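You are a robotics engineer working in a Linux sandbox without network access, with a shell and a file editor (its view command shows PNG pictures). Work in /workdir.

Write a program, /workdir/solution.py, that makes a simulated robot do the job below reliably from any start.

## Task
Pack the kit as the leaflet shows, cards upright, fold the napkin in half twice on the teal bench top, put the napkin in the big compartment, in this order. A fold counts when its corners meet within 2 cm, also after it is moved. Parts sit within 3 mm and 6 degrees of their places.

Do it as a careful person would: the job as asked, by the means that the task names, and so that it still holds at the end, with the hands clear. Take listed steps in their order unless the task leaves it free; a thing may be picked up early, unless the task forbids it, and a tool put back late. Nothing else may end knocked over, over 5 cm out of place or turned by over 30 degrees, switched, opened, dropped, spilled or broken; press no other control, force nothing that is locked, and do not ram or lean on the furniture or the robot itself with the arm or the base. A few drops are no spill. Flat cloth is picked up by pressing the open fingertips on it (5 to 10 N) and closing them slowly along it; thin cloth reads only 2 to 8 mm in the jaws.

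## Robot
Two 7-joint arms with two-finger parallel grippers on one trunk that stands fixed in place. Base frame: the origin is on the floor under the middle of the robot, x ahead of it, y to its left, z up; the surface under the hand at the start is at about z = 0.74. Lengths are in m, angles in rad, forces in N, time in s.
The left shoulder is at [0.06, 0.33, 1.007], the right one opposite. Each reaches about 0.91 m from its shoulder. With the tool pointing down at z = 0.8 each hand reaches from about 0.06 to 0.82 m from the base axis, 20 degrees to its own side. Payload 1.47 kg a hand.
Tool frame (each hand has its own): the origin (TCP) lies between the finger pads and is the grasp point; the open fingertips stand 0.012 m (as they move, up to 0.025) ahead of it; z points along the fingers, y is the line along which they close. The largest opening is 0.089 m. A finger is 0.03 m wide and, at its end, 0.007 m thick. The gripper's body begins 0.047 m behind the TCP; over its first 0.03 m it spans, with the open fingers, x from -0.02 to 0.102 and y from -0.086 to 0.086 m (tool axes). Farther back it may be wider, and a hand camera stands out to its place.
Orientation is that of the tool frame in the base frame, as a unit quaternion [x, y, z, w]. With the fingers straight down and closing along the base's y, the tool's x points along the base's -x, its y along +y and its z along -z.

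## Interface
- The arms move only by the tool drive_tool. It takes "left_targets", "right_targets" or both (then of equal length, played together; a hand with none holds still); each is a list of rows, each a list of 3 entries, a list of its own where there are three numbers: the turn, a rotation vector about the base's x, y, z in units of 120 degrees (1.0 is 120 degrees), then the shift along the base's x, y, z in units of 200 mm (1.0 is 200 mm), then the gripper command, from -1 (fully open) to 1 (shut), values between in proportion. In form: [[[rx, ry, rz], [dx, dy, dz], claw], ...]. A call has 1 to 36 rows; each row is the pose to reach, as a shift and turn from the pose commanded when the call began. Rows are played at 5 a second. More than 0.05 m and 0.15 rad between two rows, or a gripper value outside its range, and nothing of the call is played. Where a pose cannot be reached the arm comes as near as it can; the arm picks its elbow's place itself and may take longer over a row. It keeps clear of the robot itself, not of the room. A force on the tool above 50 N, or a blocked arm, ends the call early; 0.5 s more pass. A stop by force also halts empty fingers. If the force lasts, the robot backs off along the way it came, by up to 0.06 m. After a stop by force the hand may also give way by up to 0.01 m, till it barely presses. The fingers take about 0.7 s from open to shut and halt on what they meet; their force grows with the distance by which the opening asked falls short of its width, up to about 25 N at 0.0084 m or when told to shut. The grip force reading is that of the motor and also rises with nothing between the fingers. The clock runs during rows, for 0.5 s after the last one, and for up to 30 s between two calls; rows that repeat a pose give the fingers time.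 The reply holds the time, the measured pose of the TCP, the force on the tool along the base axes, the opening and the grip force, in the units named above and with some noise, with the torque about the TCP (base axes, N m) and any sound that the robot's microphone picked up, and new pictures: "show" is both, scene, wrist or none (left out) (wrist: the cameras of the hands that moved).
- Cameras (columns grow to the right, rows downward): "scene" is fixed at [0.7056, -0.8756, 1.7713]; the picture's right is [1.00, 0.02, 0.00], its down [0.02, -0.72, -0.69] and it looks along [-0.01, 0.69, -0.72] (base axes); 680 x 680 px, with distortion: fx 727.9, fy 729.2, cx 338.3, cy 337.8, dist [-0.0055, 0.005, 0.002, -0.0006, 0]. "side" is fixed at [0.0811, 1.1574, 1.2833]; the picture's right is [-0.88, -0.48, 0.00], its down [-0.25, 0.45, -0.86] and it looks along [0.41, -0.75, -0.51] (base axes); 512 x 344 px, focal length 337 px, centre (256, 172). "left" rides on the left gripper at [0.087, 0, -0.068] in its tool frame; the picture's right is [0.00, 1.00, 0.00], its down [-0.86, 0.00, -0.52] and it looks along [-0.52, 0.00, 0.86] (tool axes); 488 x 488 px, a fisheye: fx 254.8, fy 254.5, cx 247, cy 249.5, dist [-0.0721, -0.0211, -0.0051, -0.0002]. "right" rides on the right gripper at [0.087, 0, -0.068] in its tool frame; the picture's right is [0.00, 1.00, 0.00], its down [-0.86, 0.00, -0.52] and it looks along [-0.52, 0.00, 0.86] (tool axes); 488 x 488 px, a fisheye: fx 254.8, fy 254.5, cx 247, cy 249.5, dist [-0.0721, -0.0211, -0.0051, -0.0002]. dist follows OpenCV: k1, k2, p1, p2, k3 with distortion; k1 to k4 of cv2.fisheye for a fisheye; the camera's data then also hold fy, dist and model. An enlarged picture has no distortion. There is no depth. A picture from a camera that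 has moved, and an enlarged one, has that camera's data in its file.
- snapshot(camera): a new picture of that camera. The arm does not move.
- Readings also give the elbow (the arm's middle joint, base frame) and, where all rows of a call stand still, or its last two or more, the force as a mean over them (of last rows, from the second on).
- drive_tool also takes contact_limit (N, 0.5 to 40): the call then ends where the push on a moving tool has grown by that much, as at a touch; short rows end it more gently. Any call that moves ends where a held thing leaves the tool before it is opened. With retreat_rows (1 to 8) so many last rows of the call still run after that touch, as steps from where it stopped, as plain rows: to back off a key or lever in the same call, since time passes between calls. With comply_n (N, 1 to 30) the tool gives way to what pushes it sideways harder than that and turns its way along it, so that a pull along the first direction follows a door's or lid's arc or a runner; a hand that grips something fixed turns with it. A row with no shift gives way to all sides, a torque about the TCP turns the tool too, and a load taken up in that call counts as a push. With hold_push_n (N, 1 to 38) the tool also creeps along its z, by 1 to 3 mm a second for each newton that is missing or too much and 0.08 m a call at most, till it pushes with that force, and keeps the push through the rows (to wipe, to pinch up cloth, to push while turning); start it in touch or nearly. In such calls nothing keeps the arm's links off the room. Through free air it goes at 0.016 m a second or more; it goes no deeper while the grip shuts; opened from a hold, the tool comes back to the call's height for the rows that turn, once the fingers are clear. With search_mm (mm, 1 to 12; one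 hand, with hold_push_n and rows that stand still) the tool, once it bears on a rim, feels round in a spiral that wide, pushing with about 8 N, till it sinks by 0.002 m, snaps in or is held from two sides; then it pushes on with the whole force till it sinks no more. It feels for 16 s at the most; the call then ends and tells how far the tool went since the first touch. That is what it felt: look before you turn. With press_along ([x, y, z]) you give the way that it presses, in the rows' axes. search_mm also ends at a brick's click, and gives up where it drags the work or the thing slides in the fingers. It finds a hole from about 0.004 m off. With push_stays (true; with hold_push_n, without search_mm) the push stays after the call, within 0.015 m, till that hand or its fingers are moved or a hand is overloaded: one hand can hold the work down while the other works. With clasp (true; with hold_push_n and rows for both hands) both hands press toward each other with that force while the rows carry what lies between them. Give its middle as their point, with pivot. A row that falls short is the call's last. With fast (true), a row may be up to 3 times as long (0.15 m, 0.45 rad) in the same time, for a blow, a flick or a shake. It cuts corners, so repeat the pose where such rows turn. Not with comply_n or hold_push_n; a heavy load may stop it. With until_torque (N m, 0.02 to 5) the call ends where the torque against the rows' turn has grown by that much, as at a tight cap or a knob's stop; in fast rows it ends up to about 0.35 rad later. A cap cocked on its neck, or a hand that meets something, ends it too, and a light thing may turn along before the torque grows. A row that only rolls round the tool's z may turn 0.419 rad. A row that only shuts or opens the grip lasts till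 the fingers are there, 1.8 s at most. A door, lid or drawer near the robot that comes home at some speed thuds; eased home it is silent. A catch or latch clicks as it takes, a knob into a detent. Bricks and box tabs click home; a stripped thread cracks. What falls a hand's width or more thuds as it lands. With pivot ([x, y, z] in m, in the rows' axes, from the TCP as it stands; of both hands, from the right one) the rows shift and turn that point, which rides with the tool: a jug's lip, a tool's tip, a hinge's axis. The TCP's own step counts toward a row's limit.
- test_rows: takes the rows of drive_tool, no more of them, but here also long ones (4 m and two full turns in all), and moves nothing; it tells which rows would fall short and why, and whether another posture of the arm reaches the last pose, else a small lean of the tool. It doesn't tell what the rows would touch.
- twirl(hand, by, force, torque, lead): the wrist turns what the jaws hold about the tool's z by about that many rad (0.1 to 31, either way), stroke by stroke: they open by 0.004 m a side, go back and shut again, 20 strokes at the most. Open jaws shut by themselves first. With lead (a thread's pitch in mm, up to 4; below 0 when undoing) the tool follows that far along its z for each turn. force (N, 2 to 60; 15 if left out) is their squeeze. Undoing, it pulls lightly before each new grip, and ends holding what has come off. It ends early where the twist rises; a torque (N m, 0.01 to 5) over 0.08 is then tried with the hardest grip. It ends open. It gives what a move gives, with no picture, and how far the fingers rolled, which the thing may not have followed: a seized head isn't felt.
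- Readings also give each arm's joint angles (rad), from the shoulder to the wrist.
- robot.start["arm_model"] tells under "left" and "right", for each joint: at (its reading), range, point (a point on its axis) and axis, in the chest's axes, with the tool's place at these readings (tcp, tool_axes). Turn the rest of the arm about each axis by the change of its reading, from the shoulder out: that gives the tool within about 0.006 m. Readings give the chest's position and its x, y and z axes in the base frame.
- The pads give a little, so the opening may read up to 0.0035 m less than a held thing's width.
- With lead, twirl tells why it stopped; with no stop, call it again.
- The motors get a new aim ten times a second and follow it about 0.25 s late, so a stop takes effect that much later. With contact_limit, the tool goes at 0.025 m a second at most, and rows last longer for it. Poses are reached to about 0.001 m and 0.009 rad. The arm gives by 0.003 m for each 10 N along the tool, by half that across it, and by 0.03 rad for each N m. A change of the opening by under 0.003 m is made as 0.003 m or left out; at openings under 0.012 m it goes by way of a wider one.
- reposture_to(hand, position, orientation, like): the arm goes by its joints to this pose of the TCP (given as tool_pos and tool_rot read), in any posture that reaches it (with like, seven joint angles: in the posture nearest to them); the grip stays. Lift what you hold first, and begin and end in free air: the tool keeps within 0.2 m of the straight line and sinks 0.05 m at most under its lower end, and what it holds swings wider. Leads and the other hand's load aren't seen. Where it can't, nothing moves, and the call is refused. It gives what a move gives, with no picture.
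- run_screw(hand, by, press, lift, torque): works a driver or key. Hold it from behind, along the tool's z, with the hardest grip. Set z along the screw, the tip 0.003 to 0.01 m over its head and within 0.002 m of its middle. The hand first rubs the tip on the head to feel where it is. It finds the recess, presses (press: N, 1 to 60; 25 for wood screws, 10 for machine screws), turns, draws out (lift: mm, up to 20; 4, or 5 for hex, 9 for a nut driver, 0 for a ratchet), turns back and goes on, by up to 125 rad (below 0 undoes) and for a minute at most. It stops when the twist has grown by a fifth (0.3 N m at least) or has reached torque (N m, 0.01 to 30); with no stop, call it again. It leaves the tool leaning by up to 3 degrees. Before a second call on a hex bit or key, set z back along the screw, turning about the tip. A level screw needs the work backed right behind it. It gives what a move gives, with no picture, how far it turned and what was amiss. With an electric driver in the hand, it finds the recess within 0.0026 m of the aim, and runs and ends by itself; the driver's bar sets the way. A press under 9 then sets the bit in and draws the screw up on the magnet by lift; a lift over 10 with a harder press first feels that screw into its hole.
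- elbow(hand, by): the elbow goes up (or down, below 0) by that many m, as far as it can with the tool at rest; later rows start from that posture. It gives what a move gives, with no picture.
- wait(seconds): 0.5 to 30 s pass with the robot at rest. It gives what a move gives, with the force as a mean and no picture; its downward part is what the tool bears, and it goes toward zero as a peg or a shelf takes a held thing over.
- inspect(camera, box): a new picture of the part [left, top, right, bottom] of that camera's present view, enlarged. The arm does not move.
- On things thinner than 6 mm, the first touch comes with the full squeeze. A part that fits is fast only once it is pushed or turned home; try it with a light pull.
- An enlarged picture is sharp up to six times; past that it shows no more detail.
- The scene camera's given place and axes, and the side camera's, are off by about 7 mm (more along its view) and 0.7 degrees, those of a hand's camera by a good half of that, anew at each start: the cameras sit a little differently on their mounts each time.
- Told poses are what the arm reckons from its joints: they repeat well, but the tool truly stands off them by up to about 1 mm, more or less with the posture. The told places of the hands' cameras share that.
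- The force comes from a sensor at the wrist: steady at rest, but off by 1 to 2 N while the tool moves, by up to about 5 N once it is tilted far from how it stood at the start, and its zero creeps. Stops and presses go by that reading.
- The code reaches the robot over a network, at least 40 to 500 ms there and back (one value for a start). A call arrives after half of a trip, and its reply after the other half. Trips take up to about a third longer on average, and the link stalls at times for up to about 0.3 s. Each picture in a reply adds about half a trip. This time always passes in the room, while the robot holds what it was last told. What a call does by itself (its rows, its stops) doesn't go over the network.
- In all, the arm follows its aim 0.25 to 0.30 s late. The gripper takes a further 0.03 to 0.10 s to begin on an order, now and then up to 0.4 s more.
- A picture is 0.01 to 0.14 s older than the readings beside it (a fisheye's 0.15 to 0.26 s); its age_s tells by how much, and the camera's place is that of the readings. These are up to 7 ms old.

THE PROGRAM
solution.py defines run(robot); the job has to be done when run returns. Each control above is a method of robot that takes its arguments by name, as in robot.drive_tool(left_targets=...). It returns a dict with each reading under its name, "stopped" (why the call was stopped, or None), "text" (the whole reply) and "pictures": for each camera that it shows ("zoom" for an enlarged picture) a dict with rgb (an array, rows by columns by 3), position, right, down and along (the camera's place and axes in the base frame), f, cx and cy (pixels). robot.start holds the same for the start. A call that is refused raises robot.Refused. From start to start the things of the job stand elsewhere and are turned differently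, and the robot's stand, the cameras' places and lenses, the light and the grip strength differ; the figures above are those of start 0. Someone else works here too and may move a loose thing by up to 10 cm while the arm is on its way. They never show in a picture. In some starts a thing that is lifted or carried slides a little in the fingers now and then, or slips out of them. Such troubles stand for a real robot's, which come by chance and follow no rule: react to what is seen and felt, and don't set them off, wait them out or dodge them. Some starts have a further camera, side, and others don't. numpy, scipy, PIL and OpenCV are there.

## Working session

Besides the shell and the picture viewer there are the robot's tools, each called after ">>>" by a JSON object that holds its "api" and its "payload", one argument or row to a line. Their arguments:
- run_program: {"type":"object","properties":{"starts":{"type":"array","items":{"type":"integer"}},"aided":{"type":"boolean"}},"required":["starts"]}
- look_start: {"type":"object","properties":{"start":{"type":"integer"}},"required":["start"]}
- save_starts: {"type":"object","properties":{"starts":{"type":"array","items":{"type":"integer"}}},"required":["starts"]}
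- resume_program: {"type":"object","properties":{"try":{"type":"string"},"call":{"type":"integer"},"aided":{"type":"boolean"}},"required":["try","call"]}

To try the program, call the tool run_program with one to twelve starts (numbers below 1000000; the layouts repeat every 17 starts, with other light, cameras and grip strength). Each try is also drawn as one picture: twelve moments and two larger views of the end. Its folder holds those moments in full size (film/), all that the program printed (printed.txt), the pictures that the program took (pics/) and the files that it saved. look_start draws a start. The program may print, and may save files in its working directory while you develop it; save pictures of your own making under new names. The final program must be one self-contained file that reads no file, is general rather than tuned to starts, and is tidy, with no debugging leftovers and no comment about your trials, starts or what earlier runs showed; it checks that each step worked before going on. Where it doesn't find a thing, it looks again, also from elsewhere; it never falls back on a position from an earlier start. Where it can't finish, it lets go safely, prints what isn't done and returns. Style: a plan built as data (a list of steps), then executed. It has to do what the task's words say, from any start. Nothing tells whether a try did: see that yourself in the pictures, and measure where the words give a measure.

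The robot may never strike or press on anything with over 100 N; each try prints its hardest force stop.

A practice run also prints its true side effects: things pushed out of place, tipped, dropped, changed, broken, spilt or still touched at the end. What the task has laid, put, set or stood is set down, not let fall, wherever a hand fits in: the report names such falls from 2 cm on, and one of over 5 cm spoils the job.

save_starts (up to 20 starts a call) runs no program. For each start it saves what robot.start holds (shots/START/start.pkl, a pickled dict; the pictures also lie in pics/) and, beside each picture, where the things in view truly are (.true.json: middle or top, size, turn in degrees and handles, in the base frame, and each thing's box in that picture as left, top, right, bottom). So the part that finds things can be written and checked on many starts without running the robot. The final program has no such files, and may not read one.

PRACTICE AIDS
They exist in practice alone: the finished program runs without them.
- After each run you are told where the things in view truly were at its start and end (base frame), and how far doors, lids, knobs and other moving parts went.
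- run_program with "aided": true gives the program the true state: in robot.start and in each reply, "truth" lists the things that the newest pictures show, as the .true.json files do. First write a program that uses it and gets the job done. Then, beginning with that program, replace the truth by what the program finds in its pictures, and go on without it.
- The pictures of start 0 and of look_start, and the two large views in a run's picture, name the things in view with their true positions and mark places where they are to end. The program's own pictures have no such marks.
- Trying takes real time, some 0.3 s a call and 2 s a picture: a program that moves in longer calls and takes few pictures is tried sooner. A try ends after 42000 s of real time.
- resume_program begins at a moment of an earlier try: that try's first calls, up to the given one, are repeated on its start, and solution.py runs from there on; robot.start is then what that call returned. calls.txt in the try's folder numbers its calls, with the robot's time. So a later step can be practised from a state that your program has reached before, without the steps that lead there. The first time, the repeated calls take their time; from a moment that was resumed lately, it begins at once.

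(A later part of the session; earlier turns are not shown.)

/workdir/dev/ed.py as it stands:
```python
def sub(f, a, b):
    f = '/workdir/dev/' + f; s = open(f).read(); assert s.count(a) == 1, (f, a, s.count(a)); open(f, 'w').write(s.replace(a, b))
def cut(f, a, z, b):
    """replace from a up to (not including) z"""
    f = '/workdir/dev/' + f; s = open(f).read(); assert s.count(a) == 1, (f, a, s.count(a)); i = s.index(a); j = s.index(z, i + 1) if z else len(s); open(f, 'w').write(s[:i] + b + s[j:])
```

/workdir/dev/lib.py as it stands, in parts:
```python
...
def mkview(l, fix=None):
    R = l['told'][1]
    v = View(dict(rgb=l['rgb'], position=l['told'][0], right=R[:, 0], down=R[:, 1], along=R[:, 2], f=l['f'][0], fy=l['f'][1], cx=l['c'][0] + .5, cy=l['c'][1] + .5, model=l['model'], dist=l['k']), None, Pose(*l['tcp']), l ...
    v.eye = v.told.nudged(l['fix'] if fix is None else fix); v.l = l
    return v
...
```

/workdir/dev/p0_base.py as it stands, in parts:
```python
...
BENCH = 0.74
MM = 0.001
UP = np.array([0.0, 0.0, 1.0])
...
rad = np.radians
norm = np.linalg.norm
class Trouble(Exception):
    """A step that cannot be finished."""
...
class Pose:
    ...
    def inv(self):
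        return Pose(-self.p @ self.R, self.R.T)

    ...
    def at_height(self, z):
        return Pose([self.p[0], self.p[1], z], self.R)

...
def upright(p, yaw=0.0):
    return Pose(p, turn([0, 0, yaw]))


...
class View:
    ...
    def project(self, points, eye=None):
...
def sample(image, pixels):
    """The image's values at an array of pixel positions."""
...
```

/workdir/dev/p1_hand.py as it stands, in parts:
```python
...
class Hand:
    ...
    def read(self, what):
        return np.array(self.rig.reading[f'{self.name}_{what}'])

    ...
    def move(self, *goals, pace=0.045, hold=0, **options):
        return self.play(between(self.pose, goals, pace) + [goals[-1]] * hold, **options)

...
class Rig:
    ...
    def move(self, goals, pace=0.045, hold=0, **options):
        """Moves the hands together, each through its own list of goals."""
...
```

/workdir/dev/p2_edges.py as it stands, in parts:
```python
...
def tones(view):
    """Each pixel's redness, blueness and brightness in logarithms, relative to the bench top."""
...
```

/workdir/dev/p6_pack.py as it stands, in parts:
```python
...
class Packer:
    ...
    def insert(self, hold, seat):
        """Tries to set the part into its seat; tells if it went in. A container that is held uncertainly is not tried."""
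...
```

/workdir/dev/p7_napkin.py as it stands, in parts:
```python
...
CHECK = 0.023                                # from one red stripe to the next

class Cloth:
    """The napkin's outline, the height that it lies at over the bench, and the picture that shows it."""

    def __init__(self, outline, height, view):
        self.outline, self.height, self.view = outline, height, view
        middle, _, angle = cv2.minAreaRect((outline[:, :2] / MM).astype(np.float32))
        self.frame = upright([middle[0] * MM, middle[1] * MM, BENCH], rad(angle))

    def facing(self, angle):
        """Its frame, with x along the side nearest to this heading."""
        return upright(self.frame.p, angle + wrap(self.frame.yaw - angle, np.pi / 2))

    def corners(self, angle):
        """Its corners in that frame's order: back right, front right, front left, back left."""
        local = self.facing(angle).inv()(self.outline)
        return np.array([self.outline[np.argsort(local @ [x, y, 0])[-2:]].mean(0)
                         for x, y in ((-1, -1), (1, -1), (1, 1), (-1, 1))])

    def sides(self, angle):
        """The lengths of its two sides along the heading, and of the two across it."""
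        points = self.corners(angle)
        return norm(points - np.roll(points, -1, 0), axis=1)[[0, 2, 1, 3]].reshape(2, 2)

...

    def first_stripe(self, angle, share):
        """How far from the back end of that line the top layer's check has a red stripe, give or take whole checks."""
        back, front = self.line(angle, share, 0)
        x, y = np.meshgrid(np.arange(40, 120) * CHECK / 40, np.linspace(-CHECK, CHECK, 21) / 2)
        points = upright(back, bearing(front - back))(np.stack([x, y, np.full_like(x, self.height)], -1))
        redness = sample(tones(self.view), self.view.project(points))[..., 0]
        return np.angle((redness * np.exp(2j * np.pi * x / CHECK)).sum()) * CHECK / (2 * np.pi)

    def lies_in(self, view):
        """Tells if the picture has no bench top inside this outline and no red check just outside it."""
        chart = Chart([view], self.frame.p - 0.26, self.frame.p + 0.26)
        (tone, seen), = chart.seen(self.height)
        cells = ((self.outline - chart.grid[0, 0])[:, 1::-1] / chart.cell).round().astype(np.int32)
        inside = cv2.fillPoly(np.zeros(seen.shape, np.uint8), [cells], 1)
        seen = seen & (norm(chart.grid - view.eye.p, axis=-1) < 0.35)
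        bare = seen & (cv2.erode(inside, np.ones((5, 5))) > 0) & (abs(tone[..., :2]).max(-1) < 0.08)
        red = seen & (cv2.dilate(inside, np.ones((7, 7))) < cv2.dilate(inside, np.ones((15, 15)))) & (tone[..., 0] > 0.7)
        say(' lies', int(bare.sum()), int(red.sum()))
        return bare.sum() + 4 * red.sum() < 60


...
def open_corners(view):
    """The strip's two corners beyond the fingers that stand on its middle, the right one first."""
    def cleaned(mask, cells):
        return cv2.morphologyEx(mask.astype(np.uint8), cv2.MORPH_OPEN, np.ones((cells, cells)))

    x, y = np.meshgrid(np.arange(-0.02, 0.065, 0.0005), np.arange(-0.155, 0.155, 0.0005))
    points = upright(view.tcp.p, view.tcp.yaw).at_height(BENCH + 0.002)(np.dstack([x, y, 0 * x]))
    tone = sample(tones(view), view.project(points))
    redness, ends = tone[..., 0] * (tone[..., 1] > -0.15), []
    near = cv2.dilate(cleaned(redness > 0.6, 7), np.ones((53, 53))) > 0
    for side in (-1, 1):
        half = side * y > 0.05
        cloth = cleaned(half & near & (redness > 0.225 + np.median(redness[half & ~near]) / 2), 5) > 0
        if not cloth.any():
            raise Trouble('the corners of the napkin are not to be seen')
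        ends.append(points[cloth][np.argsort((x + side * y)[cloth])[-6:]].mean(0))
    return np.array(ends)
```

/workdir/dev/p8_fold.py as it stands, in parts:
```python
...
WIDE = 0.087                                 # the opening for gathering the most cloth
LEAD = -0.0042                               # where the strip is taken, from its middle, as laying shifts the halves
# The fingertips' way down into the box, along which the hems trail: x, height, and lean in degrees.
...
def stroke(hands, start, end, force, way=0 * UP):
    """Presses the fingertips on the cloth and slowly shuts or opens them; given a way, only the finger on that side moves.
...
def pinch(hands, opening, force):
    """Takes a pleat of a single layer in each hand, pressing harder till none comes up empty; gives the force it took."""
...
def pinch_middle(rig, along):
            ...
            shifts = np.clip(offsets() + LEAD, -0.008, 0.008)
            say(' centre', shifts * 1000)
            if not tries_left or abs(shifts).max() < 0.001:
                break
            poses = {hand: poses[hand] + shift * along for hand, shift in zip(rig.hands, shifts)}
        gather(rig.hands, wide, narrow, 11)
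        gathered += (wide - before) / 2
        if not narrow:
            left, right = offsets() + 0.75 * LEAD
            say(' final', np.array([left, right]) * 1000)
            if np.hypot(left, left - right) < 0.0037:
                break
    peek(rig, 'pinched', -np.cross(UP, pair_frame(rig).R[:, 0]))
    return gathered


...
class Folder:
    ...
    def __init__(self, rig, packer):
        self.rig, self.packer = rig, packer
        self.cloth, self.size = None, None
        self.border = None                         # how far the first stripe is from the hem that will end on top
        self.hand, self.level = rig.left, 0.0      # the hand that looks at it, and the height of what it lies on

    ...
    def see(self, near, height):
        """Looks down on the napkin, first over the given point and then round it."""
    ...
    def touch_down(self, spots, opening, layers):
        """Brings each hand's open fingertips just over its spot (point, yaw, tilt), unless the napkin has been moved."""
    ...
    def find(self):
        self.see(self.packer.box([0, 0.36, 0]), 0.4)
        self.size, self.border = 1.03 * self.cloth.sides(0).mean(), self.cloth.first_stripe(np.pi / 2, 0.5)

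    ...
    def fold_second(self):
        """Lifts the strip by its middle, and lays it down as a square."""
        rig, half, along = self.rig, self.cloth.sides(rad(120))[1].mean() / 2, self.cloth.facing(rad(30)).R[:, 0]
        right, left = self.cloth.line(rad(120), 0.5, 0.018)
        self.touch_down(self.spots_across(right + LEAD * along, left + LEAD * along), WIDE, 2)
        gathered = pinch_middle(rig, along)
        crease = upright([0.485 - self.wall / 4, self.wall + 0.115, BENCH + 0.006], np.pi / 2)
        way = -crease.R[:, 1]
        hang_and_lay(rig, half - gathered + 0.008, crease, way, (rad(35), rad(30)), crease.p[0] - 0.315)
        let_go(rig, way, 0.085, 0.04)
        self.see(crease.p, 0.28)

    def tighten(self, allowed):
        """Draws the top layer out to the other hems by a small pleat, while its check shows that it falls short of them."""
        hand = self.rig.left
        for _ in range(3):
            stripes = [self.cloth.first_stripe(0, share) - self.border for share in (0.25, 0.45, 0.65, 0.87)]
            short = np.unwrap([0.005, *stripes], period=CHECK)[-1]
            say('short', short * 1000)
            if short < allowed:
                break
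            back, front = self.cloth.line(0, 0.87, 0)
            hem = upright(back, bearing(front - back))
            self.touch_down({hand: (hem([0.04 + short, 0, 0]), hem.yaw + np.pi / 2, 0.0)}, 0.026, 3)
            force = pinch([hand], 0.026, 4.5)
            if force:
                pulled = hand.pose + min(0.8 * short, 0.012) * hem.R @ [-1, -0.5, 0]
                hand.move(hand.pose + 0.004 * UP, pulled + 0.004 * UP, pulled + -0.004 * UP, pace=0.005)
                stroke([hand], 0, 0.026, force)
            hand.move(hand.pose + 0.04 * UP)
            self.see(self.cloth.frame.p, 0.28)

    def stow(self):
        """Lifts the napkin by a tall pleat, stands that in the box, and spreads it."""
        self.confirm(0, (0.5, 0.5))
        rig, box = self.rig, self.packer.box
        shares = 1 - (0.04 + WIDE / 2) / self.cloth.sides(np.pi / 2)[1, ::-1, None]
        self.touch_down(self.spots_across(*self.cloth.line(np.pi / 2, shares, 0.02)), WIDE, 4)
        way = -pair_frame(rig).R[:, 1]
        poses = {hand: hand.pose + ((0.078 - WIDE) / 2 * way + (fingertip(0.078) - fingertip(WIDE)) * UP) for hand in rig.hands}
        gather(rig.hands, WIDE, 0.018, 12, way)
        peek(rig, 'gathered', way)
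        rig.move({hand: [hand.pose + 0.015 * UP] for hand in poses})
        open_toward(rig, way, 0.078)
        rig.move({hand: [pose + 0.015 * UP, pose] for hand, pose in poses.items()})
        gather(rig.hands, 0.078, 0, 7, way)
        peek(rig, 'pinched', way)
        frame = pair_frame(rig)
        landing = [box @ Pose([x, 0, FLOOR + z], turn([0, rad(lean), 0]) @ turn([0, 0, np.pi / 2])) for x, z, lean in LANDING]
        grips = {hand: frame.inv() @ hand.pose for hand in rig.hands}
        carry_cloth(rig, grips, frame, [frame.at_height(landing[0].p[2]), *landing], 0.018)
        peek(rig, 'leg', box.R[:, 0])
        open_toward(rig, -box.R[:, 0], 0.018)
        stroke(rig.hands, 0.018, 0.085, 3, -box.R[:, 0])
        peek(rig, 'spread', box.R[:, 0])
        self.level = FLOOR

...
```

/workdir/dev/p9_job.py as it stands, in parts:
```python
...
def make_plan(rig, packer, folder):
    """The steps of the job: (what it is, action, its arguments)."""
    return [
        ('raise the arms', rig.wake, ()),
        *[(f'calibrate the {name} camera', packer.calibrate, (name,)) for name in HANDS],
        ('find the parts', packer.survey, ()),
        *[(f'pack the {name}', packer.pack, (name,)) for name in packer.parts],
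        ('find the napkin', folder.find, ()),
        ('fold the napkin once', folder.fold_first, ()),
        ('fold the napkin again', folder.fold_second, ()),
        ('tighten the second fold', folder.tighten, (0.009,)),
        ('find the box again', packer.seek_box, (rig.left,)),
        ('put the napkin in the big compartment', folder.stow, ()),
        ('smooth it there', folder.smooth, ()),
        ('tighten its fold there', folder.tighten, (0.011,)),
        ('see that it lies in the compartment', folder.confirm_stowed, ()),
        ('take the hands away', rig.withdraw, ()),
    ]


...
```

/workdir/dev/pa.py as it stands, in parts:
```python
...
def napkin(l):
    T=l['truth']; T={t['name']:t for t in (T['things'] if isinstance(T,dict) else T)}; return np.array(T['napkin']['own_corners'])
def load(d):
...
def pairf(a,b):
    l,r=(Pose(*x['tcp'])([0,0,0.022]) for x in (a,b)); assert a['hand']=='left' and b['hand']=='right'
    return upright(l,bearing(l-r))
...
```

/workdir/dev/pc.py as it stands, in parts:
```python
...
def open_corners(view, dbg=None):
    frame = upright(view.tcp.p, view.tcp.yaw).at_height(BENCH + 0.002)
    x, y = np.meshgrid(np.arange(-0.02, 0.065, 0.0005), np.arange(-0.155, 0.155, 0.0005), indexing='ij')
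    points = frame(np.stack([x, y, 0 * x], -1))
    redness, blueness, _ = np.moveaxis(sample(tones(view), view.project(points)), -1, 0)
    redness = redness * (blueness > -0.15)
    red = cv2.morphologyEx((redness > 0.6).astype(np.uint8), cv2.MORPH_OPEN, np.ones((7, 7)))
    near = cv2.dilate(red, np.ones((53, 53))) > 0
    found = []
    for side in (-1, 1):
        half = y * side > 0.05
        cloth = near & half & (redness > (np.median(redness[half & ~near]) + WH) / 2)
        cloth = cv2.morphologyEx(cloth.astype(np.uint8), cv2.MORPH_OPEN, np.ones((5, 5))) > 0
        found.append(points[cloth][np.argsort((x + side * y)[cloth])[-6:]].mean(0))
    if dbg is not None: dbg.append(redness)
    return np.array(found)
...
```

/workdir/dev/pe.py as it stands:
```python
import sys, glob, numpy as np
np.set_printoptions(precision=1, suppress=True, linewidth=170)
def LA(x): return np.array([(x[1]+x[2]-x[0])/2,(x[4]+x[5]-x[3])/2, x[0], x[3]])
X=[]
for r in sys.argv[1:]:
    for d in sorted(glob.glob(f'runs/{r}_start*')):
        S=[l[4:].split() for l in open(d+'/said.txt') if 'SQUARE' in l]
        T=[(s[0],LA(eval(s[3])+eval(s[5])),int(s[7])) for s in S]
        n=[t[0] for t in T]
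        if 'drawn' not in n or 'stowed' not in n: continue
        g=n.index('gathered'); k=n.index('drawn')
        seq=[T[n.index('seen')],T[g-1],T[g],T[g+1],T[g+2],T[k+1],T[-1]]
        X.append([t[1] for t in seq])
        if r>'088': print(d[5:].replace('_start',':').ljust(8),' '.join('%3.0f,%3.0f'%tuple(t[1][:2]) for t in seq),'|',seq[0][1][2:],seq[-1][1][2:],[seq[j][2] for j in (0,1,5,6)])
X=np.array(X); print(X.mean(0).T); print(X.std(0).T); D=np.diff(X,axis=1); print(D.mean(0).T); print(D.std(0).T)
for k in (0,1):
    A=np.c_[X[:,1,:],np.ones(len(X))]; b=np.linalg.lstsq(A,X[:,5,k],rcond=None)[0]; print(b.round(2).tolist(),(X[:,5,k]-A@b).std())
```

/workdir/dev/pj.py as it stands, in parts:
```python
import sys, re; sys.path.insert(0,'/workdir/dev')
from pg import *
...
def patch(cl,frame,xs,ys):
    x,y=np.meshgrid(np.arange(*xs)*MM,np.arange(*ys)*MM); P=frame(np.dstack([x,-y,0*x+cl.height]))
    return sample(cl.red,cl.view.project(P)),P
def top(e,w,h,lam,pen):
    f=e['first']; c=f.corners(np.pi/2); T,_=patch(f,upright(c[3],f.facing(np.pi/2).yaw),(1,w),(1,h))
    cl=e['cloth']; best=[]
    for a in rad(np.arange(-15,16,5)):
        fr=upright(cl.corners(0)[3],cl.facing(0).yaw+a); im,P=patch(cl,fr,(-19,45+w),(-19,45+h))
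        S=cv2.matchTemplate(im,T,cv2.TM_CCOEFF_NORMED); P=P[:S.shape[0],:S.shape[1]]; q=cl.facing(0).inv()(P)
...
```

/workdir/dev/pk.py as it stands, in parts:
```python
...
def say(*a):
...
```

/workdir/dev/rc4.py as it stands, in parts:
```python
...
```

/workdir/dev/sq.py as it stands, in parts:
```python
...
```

```bash
cd /workdir && cat > /tmp/e.py <<'E'
import sys; sys.path.insert(0,'/workdir/dev')
from ed import *
cut('p7_napkin.py','    def first_stripe','    def lies_in','''    def patch(self, angle, twist=0.0, margin=0):
        """Points a millimetre apart at its back left corner, and how red each is."""
        x, y = np.meshgrid(np.arange(1 - margin, 26 + 2 * margin) * MM, np.arange(1 - margin, 38 + 2 * margin) * -MM)
        frame = upright(self.corners(angle)[3] + self.height * UP, self.facing(angle).yaw + twist)
        points = frame(np.dstack([x, y, 0 * x]))
        return points, sample(tones(self.view), self.view.project(points))[..., 0]

    def fan(self, pattern):
        """Of the folded napkin's loose corners, in its frame: the top one, the hindmost and the leftmost.

        The top one is at the outermost place where the check looks like the pattern, a patch of the open napkin.
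        """
        frame, matches = self.facing(0).inv(), []
        for twist in rad(np.arange(-15, 16, 5)):
            points, redness = self.patch(0, twist, 22)
            scores = cv2.matchTemplate(redness, pattern, cv2.TM_CCOEFF_NORMED)
            places = frame(points[:len(scores), :len(scores)]).reshape(-1, 3) * [1, 1, 0]
            scores = scores.ravel() + 0.09 * places @ [-1, 1, 0] / CHECK
            matches.append((scores.max(), *places[scores.argmax()]))
        outline = frame(self.outline)
        return np.array([max(matches)[1:], farthest(outline, [-1, 0.45, 0]), farthest(outline, [-0.45, 1, 0])])

''')
sub('p7_napkin.py','''class Cloth:''','''def farthest(points, way, count=2):
    """The mean of the few points that lie farthest along the way."""
    return points[np.argsort(points @ way)[-count:]].mean(0)


class Cloth:''')
cut('p7_napkin.py','''        local = self.facing(angle).inv()(self.outline)''','''
    def sides''','''        axes = self.facing(angle).R
        return np.array([farthest(self.outline, axes @ [x, y, 0]) for x, y in ((-1, -1), (1, -1), (1, 1), (-1, 1))])
''')
sub('p7_napkin.py','''    points = upright(view.tcp.p, view.tcp.yaw).at_height(BENCH + 0.002)(np.dstack([x, y, 0 * x]))
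''','''    frame = upright(view.tcp.p, view.tcp.yaw).at_height(BENCH + 0.002)
    points = frame(np.dstack([x, y, 0 * x]))
''')
sub('p7_napkin.py','ends.append(points[cloth][np.argsort((x + side * y)[cloth])[-6:]].mean(0))','ends.append(farthest(points[cloth], frame.R @ [1, side, 0], 6))')
sub('p8_fold.py',"LEAD = -0.0042                               # where the strip is taken, from its middle, as laying shifts the halves",
 "LEAD = np.array([-0.0039, -0.0026])          # where each hand takes the strip, off its middle, as laying shifts the halves")
sub('p8_fold.py',"0.75 * LEAD","0.7 * LEAD")
sub('p8_fold.py',"(right + LEAD * along, left + LEAD * along)","(right + LEAD[1] * along, left + LEAD[0] * along)")
sub('p8_fold.py',"self.border = None                         # how far the first stripe is from the hem that will end on top","self.pattern = None                        # the check at the corner that will end on top")
sub('p8_fold.py',"self.size, self.border = 1.03 * self.cloth.sides(0).mean(), self.cloth.first_stripe(np.pi / 2, 0.5)","self.size, self.pattern = 1.03 * self.cloth.sides(0).mean(), self.cloth.patch(np.pi / 2)[1]")
cut('p8_fold.py','    def tighten','    def stow','''    def tighten(self, allowed):
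        """Draws the top layer's corner out to the others by a small pleat, while it falls short of them."""
        hand = self.rig.left
        for more in (0, 0.004, 0.007):
            frame, (top, hindmost, leftmost) = self.cloth.facing(0), self.cloth.fan(self.pattern)
            short, aside = top[0] - hindmost[0], leftmost[1] - top[1]
            say('short', short * 1000)
            say('aside', aside * 1000)
            if short < allowed + more:
                break
            self.touch_down({hand: (frame(top + [0.04, -0.02, 0]), frame.yaw + np.pi / 2, 0.0)}, 0.026, 3)
            force = pinch([hand], 0.026, 4.5)
            if force:
                way = frame.R @ [-1, np.clip(aside / short - 0.6, -0.5, 0.1), 0]
                single_layer = hand.width < 0.0038
                pulled = hand.pose + single_layer * min(0.8 * short, 0.012) * way
                hand.move(hand.pose + 0.004 * UP, pulled + 0.004 * UP, pulled + -0.004 * UP, pace=0.005)
                stroke([hand], 0, 0.026, force)
            hand.move(hand.pose + 0.04 * UP)
            self.see(self.cloth.frame.p, 0.28)

''')
s=open('/workdir/dev/p8_fold.py').read().rstrip('\n')+'''
        fan = self.cloth.fan(self.pattern)
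        say('fan', norm(fan - fan[:, None], axis=-1).max() * 1000)
        if norm(fan - fan[:, None], axis=-1).max() > 0.022:
            raise Trouble('the corners of the napkin do not meet')
'''
open('/workdir/dev/p8_fold.py','w').write(s)
sub('p9_job.py',"'see that it lies in the compartment'","'see that it lies folded in the compartment'")
E
python3 /tmp/e.py; cat > /tmp/t.py <<'E'
import sys; sys.path.insert(0,'/workdir/dev')
from pj import *
t=time.time(); R=[]
for e in D:
    f=e['cloth'].fan(e['first'].patch(np.pi/2)[1])*1000; R.append([f[0,0]-f[1,0]-e['short'],f[2,1]-f[0,1]-e['aside'],*(f[0,:2]-e['p'][1,:2])])
R=np.array(R); print(np.median(R,0),(abs(R[:,2:])>8).any(1).sum(),(time.time()-t)/len(D))
V=load('runs/094_start112')[0]; print(pairf(*V[-1][1:]).inv()(open_corners(mkview(V[-1][1])))*1000)
E
python3 /tmp/t.py; ./b.sh dev/pk.py dev/full.py dev/nap_only.py dev/fast.py
```

```text
[ 0.65 -0.1   1.14 -0.4 ] 3 0.11077920548216312
[[ 22.07 -97.39  -4.72]
 [ 29.77  87.7   -4.72]]
```

>>> {"api": "run_program", "payload": {
  "starts": [35,36,37,38,39,40,41,42],
  "aided": true
}}

```text
start 35: the program ran to its end; ended at 403 s after 238 calls; force stops 0; side effects: none; picture: runs/098_start35/film.png
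truly, at the start (base frame, m): gift box middle [0.61, -0.001, 0.758], turned -91.0 degrees; dill seed jar middle [0.83, -0.345, 0.773], turned 126.0 degrees; mustard seed jar middle [0.333, -0.166, 0.773], turned 85.0 degrees; chilli flake jar middle [0.607, -0.228, 0.773], turned -103.0 degrees; peppercorn jar middle [0.505, -0.236, 0.773], turned 97.0 degrees; garlic bulb middle [0.425, -0.362, 0.766], turned -34.0 degrees; salt pot middle [0.545, -0.326, 0.769], turned -143.0 degrees; vinegar bottle middle [0.655, -0.311, 0.793], turned 87.0 degrees; wooden tamper middle [0.759, -0.345, 0.785], turned -44.0 degrees; box divider middle [0.639, -0.154, 0.767], turned 0.0 degrees; gift card middle [0.809, -0.154, 0.773], turned 0.0 degrees; kit price ticket middle [0.71, -0.23, 0.769], turned -117.0 degrees; napkin middle [0.607, 0.375, 0.742], its own corners [[0.41, 0.469, 0.741], [0.513, 0.181, 0.741], [0.805, 0.278, 0.741], [0.699, 0.575, 0.741]], 92% lying open; teal bench top top [0.613, 0.14, 0.74], turned -90.0 degrees; big compartment top [0.554, -0.001, 0.746], turned -91.0 degrees; cup tread middle [0.488, -0.76, 0.746], turned -90.0 degrees
truly, at the end (base frame, m): gift box middle [0.61, -0.001, 0.758], turned -91.0 degrees; dill seed jar middle [0.83, -0.345, 0.773], turned 126.0 degrees; mustard seed jar middle [0.333, -0.166, 0.773], turned 85.0 degrees; chilli flake jar middle [0.607, -0.228, 0.773], turned -103.0 degrees; peppercorn jar middle [0.505, -0.236, 0.773], turned 97.0 degrees; garlic bulb middle [0.425, -0.362, 0.766], turned -34.0 degrees; salt pot middle [0.545, -0.326, 0.769], turned -143.0 degrees; vinegar bottle middle [0.655, -0.311, 0.793], turned 87.0 degrees; wooden tamper middle [0.759, -0.345, 0.785], turned -44.0 degrees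; box divider middle [0.639, -0.154, 0.767], turned 0.0 degrees; gift card middle [0.809, -0.154, 0.773], turned 0.0 degrees; kit price ticket middle [0.71, -0.23, 0.769], turned -117.0 degrees; napkin middle [0.538, 0.005, 0.751], its own corners [[0.458, 0.078, 0.747], [0.466, 0.076, 0.749], [0.469, 0.08, 0.749], [0.47, 0.079, 0.748]], 24% lying open; teal bench top top [0.613, 0.14, 0.74], turned -90.0 degrees; big compartment top [0.554, -0.001, 0.746], turned -91.0 degrees; cup tread middle [0.488, -0.76, 0.746], turned -90.0 degrees

start 36: the program ran to its end; ended at 421 s after 249 calls; force stops 0; side effects: none; picture: runs/098_start36/film.png
truly, at the start (base frame, m): gift box middle [0.568, 0.052, 0.758], turned -92.0 degrees; dill seed jar middle [0.302, -0.126, 0.773], turned 165.0 degrees; mustard seed jar middle [0.623, -0.242, 0.773], turned 55.0 degrees; chilli flake jar middle [0.612, -0.331, 0.773], turned 174.0 degrees; peppercorn jar middle [0.555, -0.254, 0.773], turned 91.0 degrees; garlic bulb middle [0.38, -0.127, 0.766], turned 72.0 degrees; salt pot middle [0.54, -0.164, 0.769], turned -179.0 degrees; vinegar bottle middle [0.884, -0.172, 0.793], turned -49.0 degrees; wooden tamper middle [0.701, -0.195, 0.785], turned 160.0 degrees; box divider middle [0.595, -0.109, 0.767], turned -1.0 degrees; gift card middle [0.765, -0.112, 0.773], turned -1.0 degrees; kit price ticket middle [0.794, -0.246, 0.769], turned -89.0 degrees; napkin middle [0.586, 0.447, 0.742], its own corners [[0.391, 0.543, 0.741], [0.49, 0.254, 0.741], [0.783, 0.348, 0.741], [0.68, 0.645, 0.741]], 93% lying open; teal bench top top [0.613, 0.19, 0.74], turned -90.0 degrees; big compartment top [0.512, 0.054, 0.746], turned -92.0 degrees;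 cup tread middle [0.488, -0.71, 0.746], turned -90.0 degrees
truly, at the end (base frame, m): gift box middle [0.572, 0.047, 0.758], turned -91.0 degrees; dill seed jar middle [0.302, -0.126, 0.773], turned 165.0 degrees; mustard seed jar middle [0.623, -0.242, 0.773], turned 55.0 degrees; chilli flake jar middle [0.612, -0.331, 0.773], turned 174.0 degrees; peppercorn jar middle [0.555, -0.254, 0.773], turned 91.0 degrees; garlic bulb middle [0.38, -0.127, 0.766], turned 72.0 degrees; salt pot middle [0.54, -0.164, 0.769], turned -179.0 degrees; vinegar bottle middle [0.884, -0.172, 0.793], turned -49.0 degrees; wooden tamper middle [0.701, -0.195, 0.785], turned 160.0 degrees; box divider middle [0.595, -0.109, 0.767], turned -1.0 degrees; gift card middle [0.765, -0.112, 0.773], turned -1.0 degrees; kit price ticket middle [0.794, -0.246, 0.769], turned -89.0 degrees; napkin middle [0.506, 0.046, 0.752], its own corners [[0.453, 0.132, 0.747], [0.444, 0.132, 0.749], [0.447, 0.13, 0.748], [0.435, 0.124, 0.747]], 24% lying open; teal bench top top [0.613, 0.19, 0.74], turned -90.0 degrees; big compartment top [0.516, 0.048, 0.746], turned -91.0 degrees; cup tread middle [0.488, -0.71, 0.746], turned -90.0 degrees

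start 37: the program ran to its end; ended at 423 s after 261 calls; force stops 0; side effects: none; picture: runs/098_start37/film.png
truly, at the start (base frame, m): gift box middle [0.51, -0.079, 0.758], turned -89.0 degrees; dill seed jar middle [0.599, -0.325, 0.773], turned 15.0 degrees; mustard seed jar middle [0.759, -0.476, 0.773], turned -62.0 degrees; chilli flake jar middle [0.596, -0.38, 0.773], turned 160.0 degrees; peppercorn jar middle [0.459, -0.283, 0.773], turned -54.0 degrees; garlic bulb middle [0.688, -0.356, 0.766], turned -167.0 degrees; salt pot middle [0.444, -0.487, 0.769], turned 60.0 degrees; vinegar bottle middle [0.577, -0.496, 0.793], turned 111.0 degrees; wooden tamper middle [0.905, -0.324, 0.785], turned 159.0 degrees; box divider middle [0.629, -0.26, 0.767], turned 1.0 degrees; gift card middle [0.799, -0.258, 0.773], turned 1.0 degrees; kit price ticket middle [0.759, -0.338, 0.769], turned -105.0 degrees; napkin middle [0.637, 0.262, 0.742], its own corners [[0.471, 0.403, 0.741], [0.497, 0.098, 0.741], [0.803, 0.117, 0.741], [0.777, 0.431, 0.741]], 93% lying open; teal bench top top [0.613, 0.04, 0.74], turned -90.0 degrees; big compartment top [0.454, -0.081, 0.746], turned -89.0 degrees; divider rack middle [0.684, -0.26, 0.748], turned 1.0 degrees
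truly, at the end (base frame, m): gift box middle [0.51, -0.079, 0.758], turned -89.0 degrees; dill seed jar middle [0.599, -0.325, 0.773], turned 15.0 degrees; mustard seed jar middle [0.759, -0.476, 0.773], turned -62.0 degrees; chilli flake jar middle [0.596, -0.38, 0.773], turned 160.0 degrees; peppercorn jar middle [0.459, -0.283, 0.773], turned -54.0 degrees; garlic bulb middle [0.688, -0.356, 0.766], turned -167.0 degrees; salt pot middle [0.444, -0.487, 0.769], turned 60.0 degrees; vinegar bottle middle [0.577, -0.496, 0.793], turned 111.0 degrees; wooden tamper middle [0.905, -0.324, 0.785], turned 159.0 degrees; box divider middle [0.629, -0.26, 0.767], turned 1.0 degrees; gift card middle [0.799, -0.258, 0.773], turned 1.0 degrees; kit price ticket middle [0.759, -0.338, 0.769], turned -105.0 degrees; napkin middle [0.437, -0.077, 0.749], its own corners [[0.358, -0.009, 0.747], [0.367, -0.006, 0.75], [0.368, -0.003, 0.749], [0.358, -0.009, 0.748]], 25% lying open; teal bench top top [0.613, 0.04, 0.74], turned -90.0 degrees; big compartment top [0.454, -0.081, 0.746], turned -89.0 degrees; cup tread middle [0.488, -0.86, 0.746], turned -90.0 degrees

start 38: the program ran to its end; ended at 421 s after 216 calls; force stops 0; side effects: none; picture: runs/098_start38/film.png
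truly, at the start (base frame, m): gift box middle [0.631, -0.161, 0.758], turned -90.0 degrees; dill seed jar middle [0.597, -0.43, 0.773], turned 55.0 degrees; mustard seed jar middle [0.303, -0.295, 0.773], turned -2.0 degrees; chilli flake jar middle [0.916, -0.206, 0.773], turned -141.0 degrees; peppercorn jar middle [0.402, -0.322, 0.773], turned 72.0 degrees; garlic bulb middle [0.419, -0.427, 0.766], turned -168.0 degrees; salt pot middle [0.703, -0.442, 0.769], turned 52.0 degrees; vinegar bottle middle [0.656, -0.549, 0.793], turned -92.0 degrees; wooden tamper middle [0.495, -0.56, 0.785], turned 176.0 degrees; box divider middle [0.576, -0.321, 0.767], turned 1.0 degrees; gift card middle [0.746, -0.319, 0.773], turned 1.0 degrees; kit price ticket middle [0.822, -0.39, 0.769], turned -72.0 degrees; napkin middle [0.563, 0.199, 0.742], its own corners [[0.405, 0.349, 0.741], [0.414, 0.043, 0.741], [0.721, 0.045, 0.741], [0.712, 0.36, 0.741]], 92% lying open; teal bench top top [0.613, -0.01, 0.74], turned -90.0 degrees; big compartment top [0.575, -0.161, 0.746], turned -90.0 degrees; pickling kit leaflet middle [0.931, 0.118, 0.873], turned -90.0 degrees
truly, at the end (base frame, m): gift box middle [0.631, -0.161, 0.758], turned -90.0 degrees; dill seed jar middle [0.597, -0.43, 0.773], turned 55.0 degrees; mustard seed jar middle [0.303, -0.295, 0.773], turned -2.0 degrees; chilli flake jar middle [0.916, -0.206, 0.773], turned -141.0 degrees; peppercorn jar middle [0.402, -0.322, 0.773], turned 72.0 degrees; garlic bulb middle [0.419, -0.427, 0.766], turned -168.0 degrees; salt pot middle [0.703, -0.442, 0.769], turned 52.0 degrees; vinegar bottle middle [0.656, -0.549, 0.793], turned -92.0 degrees; wooden tamper middle [0.495, -0.56, 0.785], turned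 176.0 degrees; box divider middle [0.576, -0.321, 0.767], turned 1.0 degrees; gift card middle [0.746, -0.319, 0.773], turned 1.0 degrees; kit price ticket middle [0.822, -0.39, 0.769], turned -72.0 degrees; napkin middle [0.563, -0.153, 0.751], its own corners [[0.495, -0.078, 0.747], [0.485, -0.082, 0.749], [0.49, -0.078, 0.749], [0.492, -0.081, 0.747]], 23% lying open; teal bench top top [0.613, -0.01, 0.74], turned -90.0 degrees; big compartment top [0.575, -0.161, 0.746], turned -90.0 degrees; cup tread middle [0.488, -0.91, 0.746], turned -90.0 degrees

start 39: the program ran to its end; ended at 409 s after 238 calls; force stops 0; side effects: none; picture: runs/098_start39/film.png
truly, at the start (base frame, m): gift box middle [0.574, -0.039, 0.758], turned -84.0 degrees; dill seed jar middle [0.405, -0.261, 0.773], turned 38.0 degrees; mustard seed jar middle [0.468, -0.295, 0.773], turned 16.0 degrees; chilli flake jar middle [0.883, -0.318, 0.773], turned -31.0 degrees; peppercorn jar middle [0.678, -0.428, 0.773], turned 133.0 degrees; garlic bulb middle [0.609, -0.289, 0.766], turned -140.0 degrees; salt pot middle [0.714, -0.364, 0.769], turned -67.0 degrees; vinegar bottle middle [0.514, -0.371, 0.793], turned 132.0 degrees; wooden tamper middle [0.534, -0.297, 0.785], turned -97.0 degrees; box divider middle [0.569, -0.213, 0.767], turned 2.0 degrees; gift card middle [0.739, -0.208, 0.773], turned 2.0 degrees; kit price ticket middle [0.818, -0.291, 0.769], turned -69.0 degrees; napkin middle [0.607, 0.343, 0.742], its own corners [[0.428, 0.467, 0.741], [0.483, 0.167, 0.741], [0.787, 0.216, 0.741], [0.729, 0.525, 0.741]], 92% lying open; teal bench top top [0.613, 0.09, 0.74], turned -90.0 degrees; big compartment top [0.518, -0.044, 0.746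], turned -84.0 degrees; cup tread middle [0.488, -0.81, 0.746], turned -90.0 degrees
truly, at the end (base frame, m): gift box middle [0.574, -0.039, 0.758], turned -84.0 degrees; dill seed jar middle [0.405, -0.261, 0.773], turned 38.0 degrees; mustard seed jar middle [0.468, -0.295, 0.773], turned 16.0 degrees; chilli flake jar middle [0.883, -0.318, 0.773], turned -31.0 degrees; peppercorn jar middle [0.678, -0.428, 0.773], turned 133.0 degrees; garlic bulb middle [0.609, -0.289, 0.766], turned -140.0 degrees; salt pot middle [0.714, -0.364, 0.769], turned -67.0 degrees; vinegar bottle middle [0.514, -0.371, 0.793], turned 132.0 degrees; wooden tamper middle [0.534, -0.297, 0.785], turned -97.0 degrees; box divider middle [0.569, -0.213, 0.767], turned 2.0 degrees; gift card middle [0.739, -0.208, 0.773], turned 2.0 degrees; kit price ticket middle [0.818, -0.291, 0.769], turned -69.0 degrees; napkin middle [0.516, -0.042, 0.752], its own corners [[0.446, 0.037, 0.747], [0.442, 0.033, 0.749], [0.445, 0.035, 0.748], [0.446, 0.034, 0.747]], 23% lying open; teal bench top top [0.613, 0.09, 0.74], turned -90.0 degrees; big compartment top [0.518, -0.044, 0.746], turned -84.0 degrees; cup tread middle [0.488, -0.81, 0.746], turned -90.0 degrees

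start 40: the program ran to its end; ended at 433 s after 245 calls; force stops 0; side effects: none; picture: runs/098_start40/film.png
truly, at the start (base frame, m): gift box middle [0.583, -0.058, 0.758], turned -88.0 degrees; dill seed jar middle [0.415, -0.346, 0.773], turned 85.0 degrees; mustard seed jar middle [0.558, -0.281, 0.773], turned 135.0 degrees; chilli flake jar middle [0.852, -0.201, 0.773], turned -104.0 degrees; peppercorn jar middle [0.643, -0.349, 0.773], turned 100.0 degrees; garlic bulb middle [0.716, -0.377, 0.766], turned 59.0 degrees; salt pot middle [0.292, -0.299, 0.769], turned -120.0 degrees; vinegar bottle middle [0.54, -0.346, 0.793], turned -172.0 degrees; wooden tamper middle [0.341, -0.135, 0.785], turned 136.0 degrees; box divider middle [0.584, -0.217, 0.767], turned 0.0 degrees; gift card middle [0.754, -0.216, 0.773], turned 0.0 degrees; kit price ticket middle [0.841, -0.297, 0.769], turned -97.0 degrees; napkin middle [0.631, 0.345, 0.742], its own corners [[0.456, 0.475, 0.741], [0.501, 0.172, 0.741], [0.806, 0.211, 0.741], [0.759, 0.523, 0.741]], 92% lying open; teal bench top top [0.613, 0.09, 0.74], turned -90.0 degrees; big compartment top [0.527, -0.06, 0.746], turned -88.0 degrees; divider rack middle [0.639, -0.217, 0.748], turned 0.0 degrees
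truly, at the end (base frame, m): gift box middle [0.583, -0.058, 0.758], turned -88.0 degrees; dill seed jar middle [0.415, -0.346, 0.773], turned 85.0 degrees; mustard seed jar middle [0.558, -0.281, 0.773], turned 135.0 degrees; chilli flake jar middle [0.852, -0.201, 0.773], turned -104.0 degrees; peppercorn jar middle [0.643, -0.349, 0.773], turned 100.0 degrees; garlic bulb middle [0.716, -0.377, 0.766], turned 59.0 degrees; salt pot middle [0.292, -0.299, 0.769], turned -120.0 degrees; vinegar bottle middle [0.54, -0.346, 0.793], turned -172.0 degrees; wooden tamper middle [0.341, -0.135, 0.785], turned 136.0 degrees; box divider middle [0.584, -0.217, 0.767], turned 0.0 degrees; gift card middle [0.754, -0.216, 0.773], turned 0.0 degrees; kit price ticket middle [0.841, -0.297, 0.769], turned -97.0 degrees; napkin middle [0.522, -0.052, 0.753], its own corners [[0.446, 0.005, 0.747], [0.441, 0.017, 0.747], [0.444, 0.017, 0.747], [0.445, 0.003, 0.747]], 23% lying open; teal bench top top [0.613, 0.09, 0.74], turned -90.0 degrees; big compartment top [0.527, -0.06, 0.746], turned -88.0 degrees; cup tread middle [0.488, -0.81, 0.746], turned -90.0 degrees

start 41: the program ran to its end; ended at 427 s after 265 calls; force stops 0; side effects: none; picture: runs/098_start41/film.png
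truly, at the start (base frame, m): gift box middle [0.615, -0.036, 0.758], turned -93.0 degrees; dill seed jar middle [0.425, -0.27, 0.773], turned 75.0 degrees; mustard seed jar middle [0.622, -0.28, 0.773], turned -47.0 degrees; chilli flake jar middle [0.569, -0.386, 0.773], turned -154.0 degrees; peppercorn jar middle [0.343, -0.272, 0.773], turned -38.0 degrees; garlic bulb middle [0.344, -0.366, 0.766], turned 99.0 degrees; salt pot middle [0.73, -0.449, 0.769], turned -83.0 degrees; vinegar bottle middle [0.682, -0.278, 0.793], turned -2.0 degrees; wooden tamper middle [0.843, -0.338, 0.785], turned 63.0 degrees; box divider middle [0.632, -0.208, 0.767], turned -4.0 degrees; gift card middle [0.802, -0.219, 0.773], turned -4.0 degrees; kit price ticket middle [0.739, -0.362, 0.769], turned -92.0 degrees; napkin middle [0.626, 0.312, 0.742], its own corners [[0.454, 0.445, 0.741], [0.493, 0.142, 0.741], [0.799, 0.175, 0.741], [0.758, 0.488, 0.741]], 93% lying open; teal bench top top [0.613, 0.09, 0.74], turned -90.0 degrees; big compartment top [0.559, -0.033, 0.746], turned -93.0 degrees; cup tread middle [0.488, -0.81, 0.746], turned -90.0 degrees
truly, at the end (base frame, m): gift box middle [0.615, -0.036, 0.758], turned -93.0 degrees; dill seed jar middle [0.425, -0.27, 0.773], turned 75.0 degrees; mustard seed jar middle [0.622, -0.28, 0.773], turned -47.0 degrees; chilli flake jar middle [0.569, -0.386, 0.773], turned -154.0 degrees; peppercorn jar middle [0.343, -0.272, 0.773], turned -38.0 degrees; garlic bulb middle [0.344, -0.366, 0.766], turned 99.0 degrees; salt pot middle [0.73, -0.449, 0.769], turned -83.0 degrees; vinegar bottle middle [0.682, -0.278, 0.793], turned -2.0 degrees; wooden tamper middle [0.843, -0.338, 0.785], turned 63.0 degrees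; box divider middle [0.632, -0.208, 0.767], turned -4.0 degrees; gift card middle [0.802, -0.219, 0.773], turned -4.0 degrees; kit price ticket middle [0.739, -0.362, 0.769], turned -92.0 degrees; napkin middle [0.541, -0.031, 0.751], its own corners [[0.475, 0.048, 0.747], [0.477, 0.049, 0.749], [0.472, 0.048, 0.748], [0.473, 0.046, 0.747]], 23% lying open; teal bench top top [0.613, 0.09, 0.74], turned -90.0 degrees; big compartment top [0.559, -0.033, 0.746], turned -93.0 degrees; cup tread middle [0.488, -0.81, 0.746], turned -90.0 degrees

start 42: the program ran to its end; ended at 357 s after 207 calls; force stops 0; side effects: none; picture: runs/098_start42/film.png
truly, at the start (base frame, m): gift box middle [0.64, -0.07, 0.758], turned -89.0 degrees; dill seed jar middle [0.586, -0.343, 0.773], turned -137.0 degrees; mustard seed jar middle [0.695, -0.336, 0.773], turned -77.0 degrees; chilli flake jar middle [0.517, -0.428, 0.773], turned 149.0 degrees; peppercorn jar middle [0.58, -0.509, 0.773], turned 19.0 degrees; garlic bulb middle [0.849, -0.426, 0.766], turned -35.0 degrees; salt pot middle [0.871, -0.324, 0.769], turned -84.0 degrees; vinegar bottle middle [0.4, -0.348, 0.793], turned -82.0 degrees; wooden tamper middle [0.448, -0.475, 0.785], turned 58.0 degrees; box divider middle [0.522, -0.263, 0.767], turned -5.0 degrees; gift card middle [0.691, -0.277, 0.773], turned -5.0 degrees; kit price ticket middle [0.741, -0.407, 0.769], turned -68.0 degrees; napkin middle [0.591, 0.266, 0.742], its own corners [[0.431, 0.414, 0.741], [0.444, 0.108, 0.741], [0.751, 0.115, 0.741], [0.738, 0.429, 0.741]], 93% lying open; teal bench top top [0.613, 0.04, 0.74], turned -90.0 degrees; big compartment top [0.584, -0.071, 0.746], turned -89.0 degrees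; cup tread middle [0.488, -0.86, 0.746], turned -90.0 degrees
truly, at the end (base frame, m): gift box middle [0.64, -0.07, 0.758], turned -89.0 degrees; dill seed jar middle [0.586, -0.343, 0.773], turned -137.0 degrees; mustard seed jar middle [0.695, -0.336, 0.773], turned -77.0 degrees; chilli flake jar middle [0.517, -0.428, 0.773], turned 149.0 degrees; peppercorn jar middle [0.58, -0.509, 0.773], turned 19.0 degrees; garlic bulb middle [0.849, -0.426, 0.766], turned -35.0 degrees; salt pot middle [0.871, -0.324, 0.769], turned -84.0 degrees; vinegar bottle middle [0.4, -0.348, 0.793], turned -82.0 degrees; wooden tamper middle [0.448, -0.475, 0.785], turned 58.0 degrees; box divider middle [0.522, -0.263, 0.767], turned -5.0 degrees; gift card middle [0.691, -0.277, 0.773], turned -5.0 degrees; kit price ticket middle [0.741, -0.407, 0.769], turned -68.0 degrees; napkin middle [0.575, -0.073, 0.751], its own corners [[0.5, -0.005, 0.747], [0.505, 0.007, 0.749], [0.501, 0.003, 0.748], [0.498, -0.008, 0.747]], 24% lying open; teal bench top top [0.613, 0.04, 0.74], turned -90.0 degrees; big compartment top [0.584, -0.071, 0.746], turned -89.0 degrees; cup tread middle [0.488, -0.86, 0.746], turned -90.0 degrees
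```

```bash
cd /workdir; python3 dev/sq.py 098 | cut -c1-250; python3 dev/pe.py 098 | head -16; grep -h -e TROUBLE -e " fan" runs/098_*/said.txt | tr '\n' ' '; echo; sed -n '/put the napkin/,$p' runs/098_start36/said.txt | grep -v -e " lies" | cut -c1-150;  python3 dev/rc4.py 190 "rect:-4,rect:-3,rect:-2,rect:-1" $(cd runs; ls -d 098_*)
```

```text
35 3w/2 A[-7,0]B[-6,-3] 6w/7w F[1.3,0.3] [4,6,3] [-4,-3,1] 7 0.25 s6 put 13/8 [6,5,18] [-4,-4,-5] 19 0.24 s16 2 [-3,-4,8] [4,3,2] 12 0.24 s8
36 2/2 A[-7,0]B[-6,-3] 3/3 F[2.9,0.2] 5w/3 F[3.4,0.2] [15,22,5] [-11,-17,-5] 27 0.26 s20 2 [5,12,-4] [-5,-10,2] 19 0.25 s10 put 9/10 [-3,8,-9] [-2,-9,1] 20 0.24 s6
37 2/2 A[-6,-1]B[-7,-4] 5w/6w F[-0.1,0.5] [15,16,13] [-6,-9,-5] 18 0.26 s16 2 [3,9,8] [1,-6,-3] 11 0.26 s8 put 7/6w [8,19,19] [-4,-11,-10] 22 0.25 s18 2 [-1,9,9] [3,-3,-3] 12 0.25 s9
38 4w/2 A[-6,0]B[-6,-5] 5/4 F[-0.3,-0.0] [11,11,10] [-5,-9,-4] 14 0.25 s12 1 [-2,-2,-3] [4,0,4] 5 0.25 s1 put 7/6 [-5,-7,-10] [4,1,4] 11 0.23 s1
39 2/2 A[-6,0]B[-5,-1] 5/3 F[0.7,0.2] [9,10,10] [-5,-5,-2] 12 0.24 s12 1 [-2,-1,-1] [4,4,7] 8 0.24 s2 put 8/7 [-3,-4,-4] [2,1,4] 6 0.23 s3
40 2/4w A[-6,0]B[-7,-6] 6w/11 F[1.7,0.5] [10,14,12] [-5,-19,-16] 23 0.26 s14 0 0 2 [2,3,2] [-2,-15,-14] 16 0.26 s4 put 6/7w [-3,-2,-3] [0,-14,-13] 15 0.23 s3
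41 2/2 A[-7,0]B[-8,-3] 4/4w F[-2.0,-0.7] [15,13,12] [-7,-8,-5] 17 0.25 s17 0 0 0 2 [7,5,3] [-1,-2,1] 7 0.24 s9 put 6/5 [11,11,9] [-4,-6,-4] 12 0.22 s12 2 [5,4,2] [-1,-3,-1] 5 0.23 s6
42 3w/2 A[-4,0]B[-3,2] 6w/10 F[-1.4,1.6] [0,2,0] [3,-7,-4] 10 0.25 s2 put 5/8 [4,7,5] [-4,-15,-12] 17 0.24 s7
098:35     2,  1   2,  1   2,  0  10, -2  13, -2   8, -2   4,  0 | [ 4. -4.] [-3.  4.] [7, 7, 19, 12]
098:36     6, -6   2, -2   0, -0   1, -1   4, -2   1, -3   2, -3 | [ 15. -11.] [-3. -2.] [27, 19, 20, 20]
098:37     7, -4   7, -5   6, -4  15, -6  17, -6  15, -8  10, -4 | [15. -6.] [-1.  3.] [18, 11, 22, 12]
098:38     5, -4  -2,  0  -2,  0  -2,  0   0,  1  -6,  0  -6,  0 | [11. -5.] [-5.  4.] [14, 5, 11, 11]
098:39     6, -1   0,  4  -2,  2  -2,  2  -1,  2  -2,  2  -2,  2 | [ 9. -5.] [-3.  2.] [12, 8, 6, 6]
098:40     8,-15   2,-14  -0,-14  -0,-14   0,-12  -1,-14  -2,-13 | [10. -5.] [-3.  0.] [23, 16, 15, 15]
098:41     5, -3   0,  0   4,  0   5, -1   7, -2   4, -3   0, -2 | [15. -7.] [ 5. -1.] [17, 7, 12, 5]
098:42     1, -7   1, -7   9, -6   8, -8   9,-10   4,-12   4,-12 | [0. 3.] [ 4. -4.] [10, 10, 17, 17]
[[ 5.   1.6  2.2  4.2  6.1  2.9  1. ]
 [-4.8 -2.8 -2.7 -3.7 -3.8 -5.  -3.9]
 [ 9.9  2.1  2.5  4.6  5.9  1.9 -1.1]
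 [-5.   0.   0.8 -1.2 -1.9 -1.5  0.8]]
[[2.1 2.3 3.7 5.9 6.2 6.2 4.5]
 [4.5 5.1 5.2 5.  4.8 5.2 5.2]
 [5.2 3.1 5.4 5.8 6.1 5.7 3.4]
 [3.6 3.3 3.2 2.4 2.1 3.  2.8]]
 40 fan 8.25  43 fan 11.67  45 fan 11.86  35 fan 5.41  39 fan 6.91  41 fan 3.76  42 fan 6.43  33 fan 8.64 
 38 == put the napkin in the big compartment 321
 38 excess [-19.5,4.6,6.2,-9.0]
 38  UNWIND right True [-21.0,-8.0,57.0,115.0,8.0,69.0,107.0] [37.0,-4.0,3.0,115.0,1.0,69.0,113.0]
 39  arrived [np.float64(0.3), np.float64(1.1)]
 39  stroke None [(0.0189, 2.7, 12.2), (0.0192, 3.2, 12.6)] 5
 39 pinch [('left', 0.018, 0.4), ('right', 0.0189, 1.3)]
 39 gathered SQUARE along [4,11,-7] across [-2,-6,3] MAX 20 0.15 355
 39  stroke None [(0.0093, 27.8, 7.5), (0.0099, 26.3, 8.0)] 5
 39 pinch [('left', 0.0093, 27.8), ('right', 0.0099, 25.9)]
 39 pinched SQUARE along [2,11,-7] across [-4,-7,1] MAX 19 0.10 367
 39 leg SQUARE along [1,13,-4] across [-2,-7,1] MAX 19 0.11 377
 39  stroke None [(0.0855, 1.7, 3.7), (0.0852, 1.2, 2.6)] 5
 39 spread SQUARE along [-2,10,-8] across [-2,-8,0] MAX 20 0.21 384
 39 == smooth it there 384
 39 drawn SQUARE along [-2,10,-8] across [-1,-7,1] MAX 20 0.23 392
 41 seen SQUARE along [-3,8,-9] across [-2,-9,1] MAX 20 0.24 412
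 41 == tighten its fold there 412
 41 short 5.97
 41 aside -0.10
 43 stowed SQUARE along [-3,9,-9] across [-2,-8,0] MAX 20 0.24 412
 43 sides [134.2,144.4,158.7,151.1]
 43 fan 11.67
 43 == take the hands away 412
```

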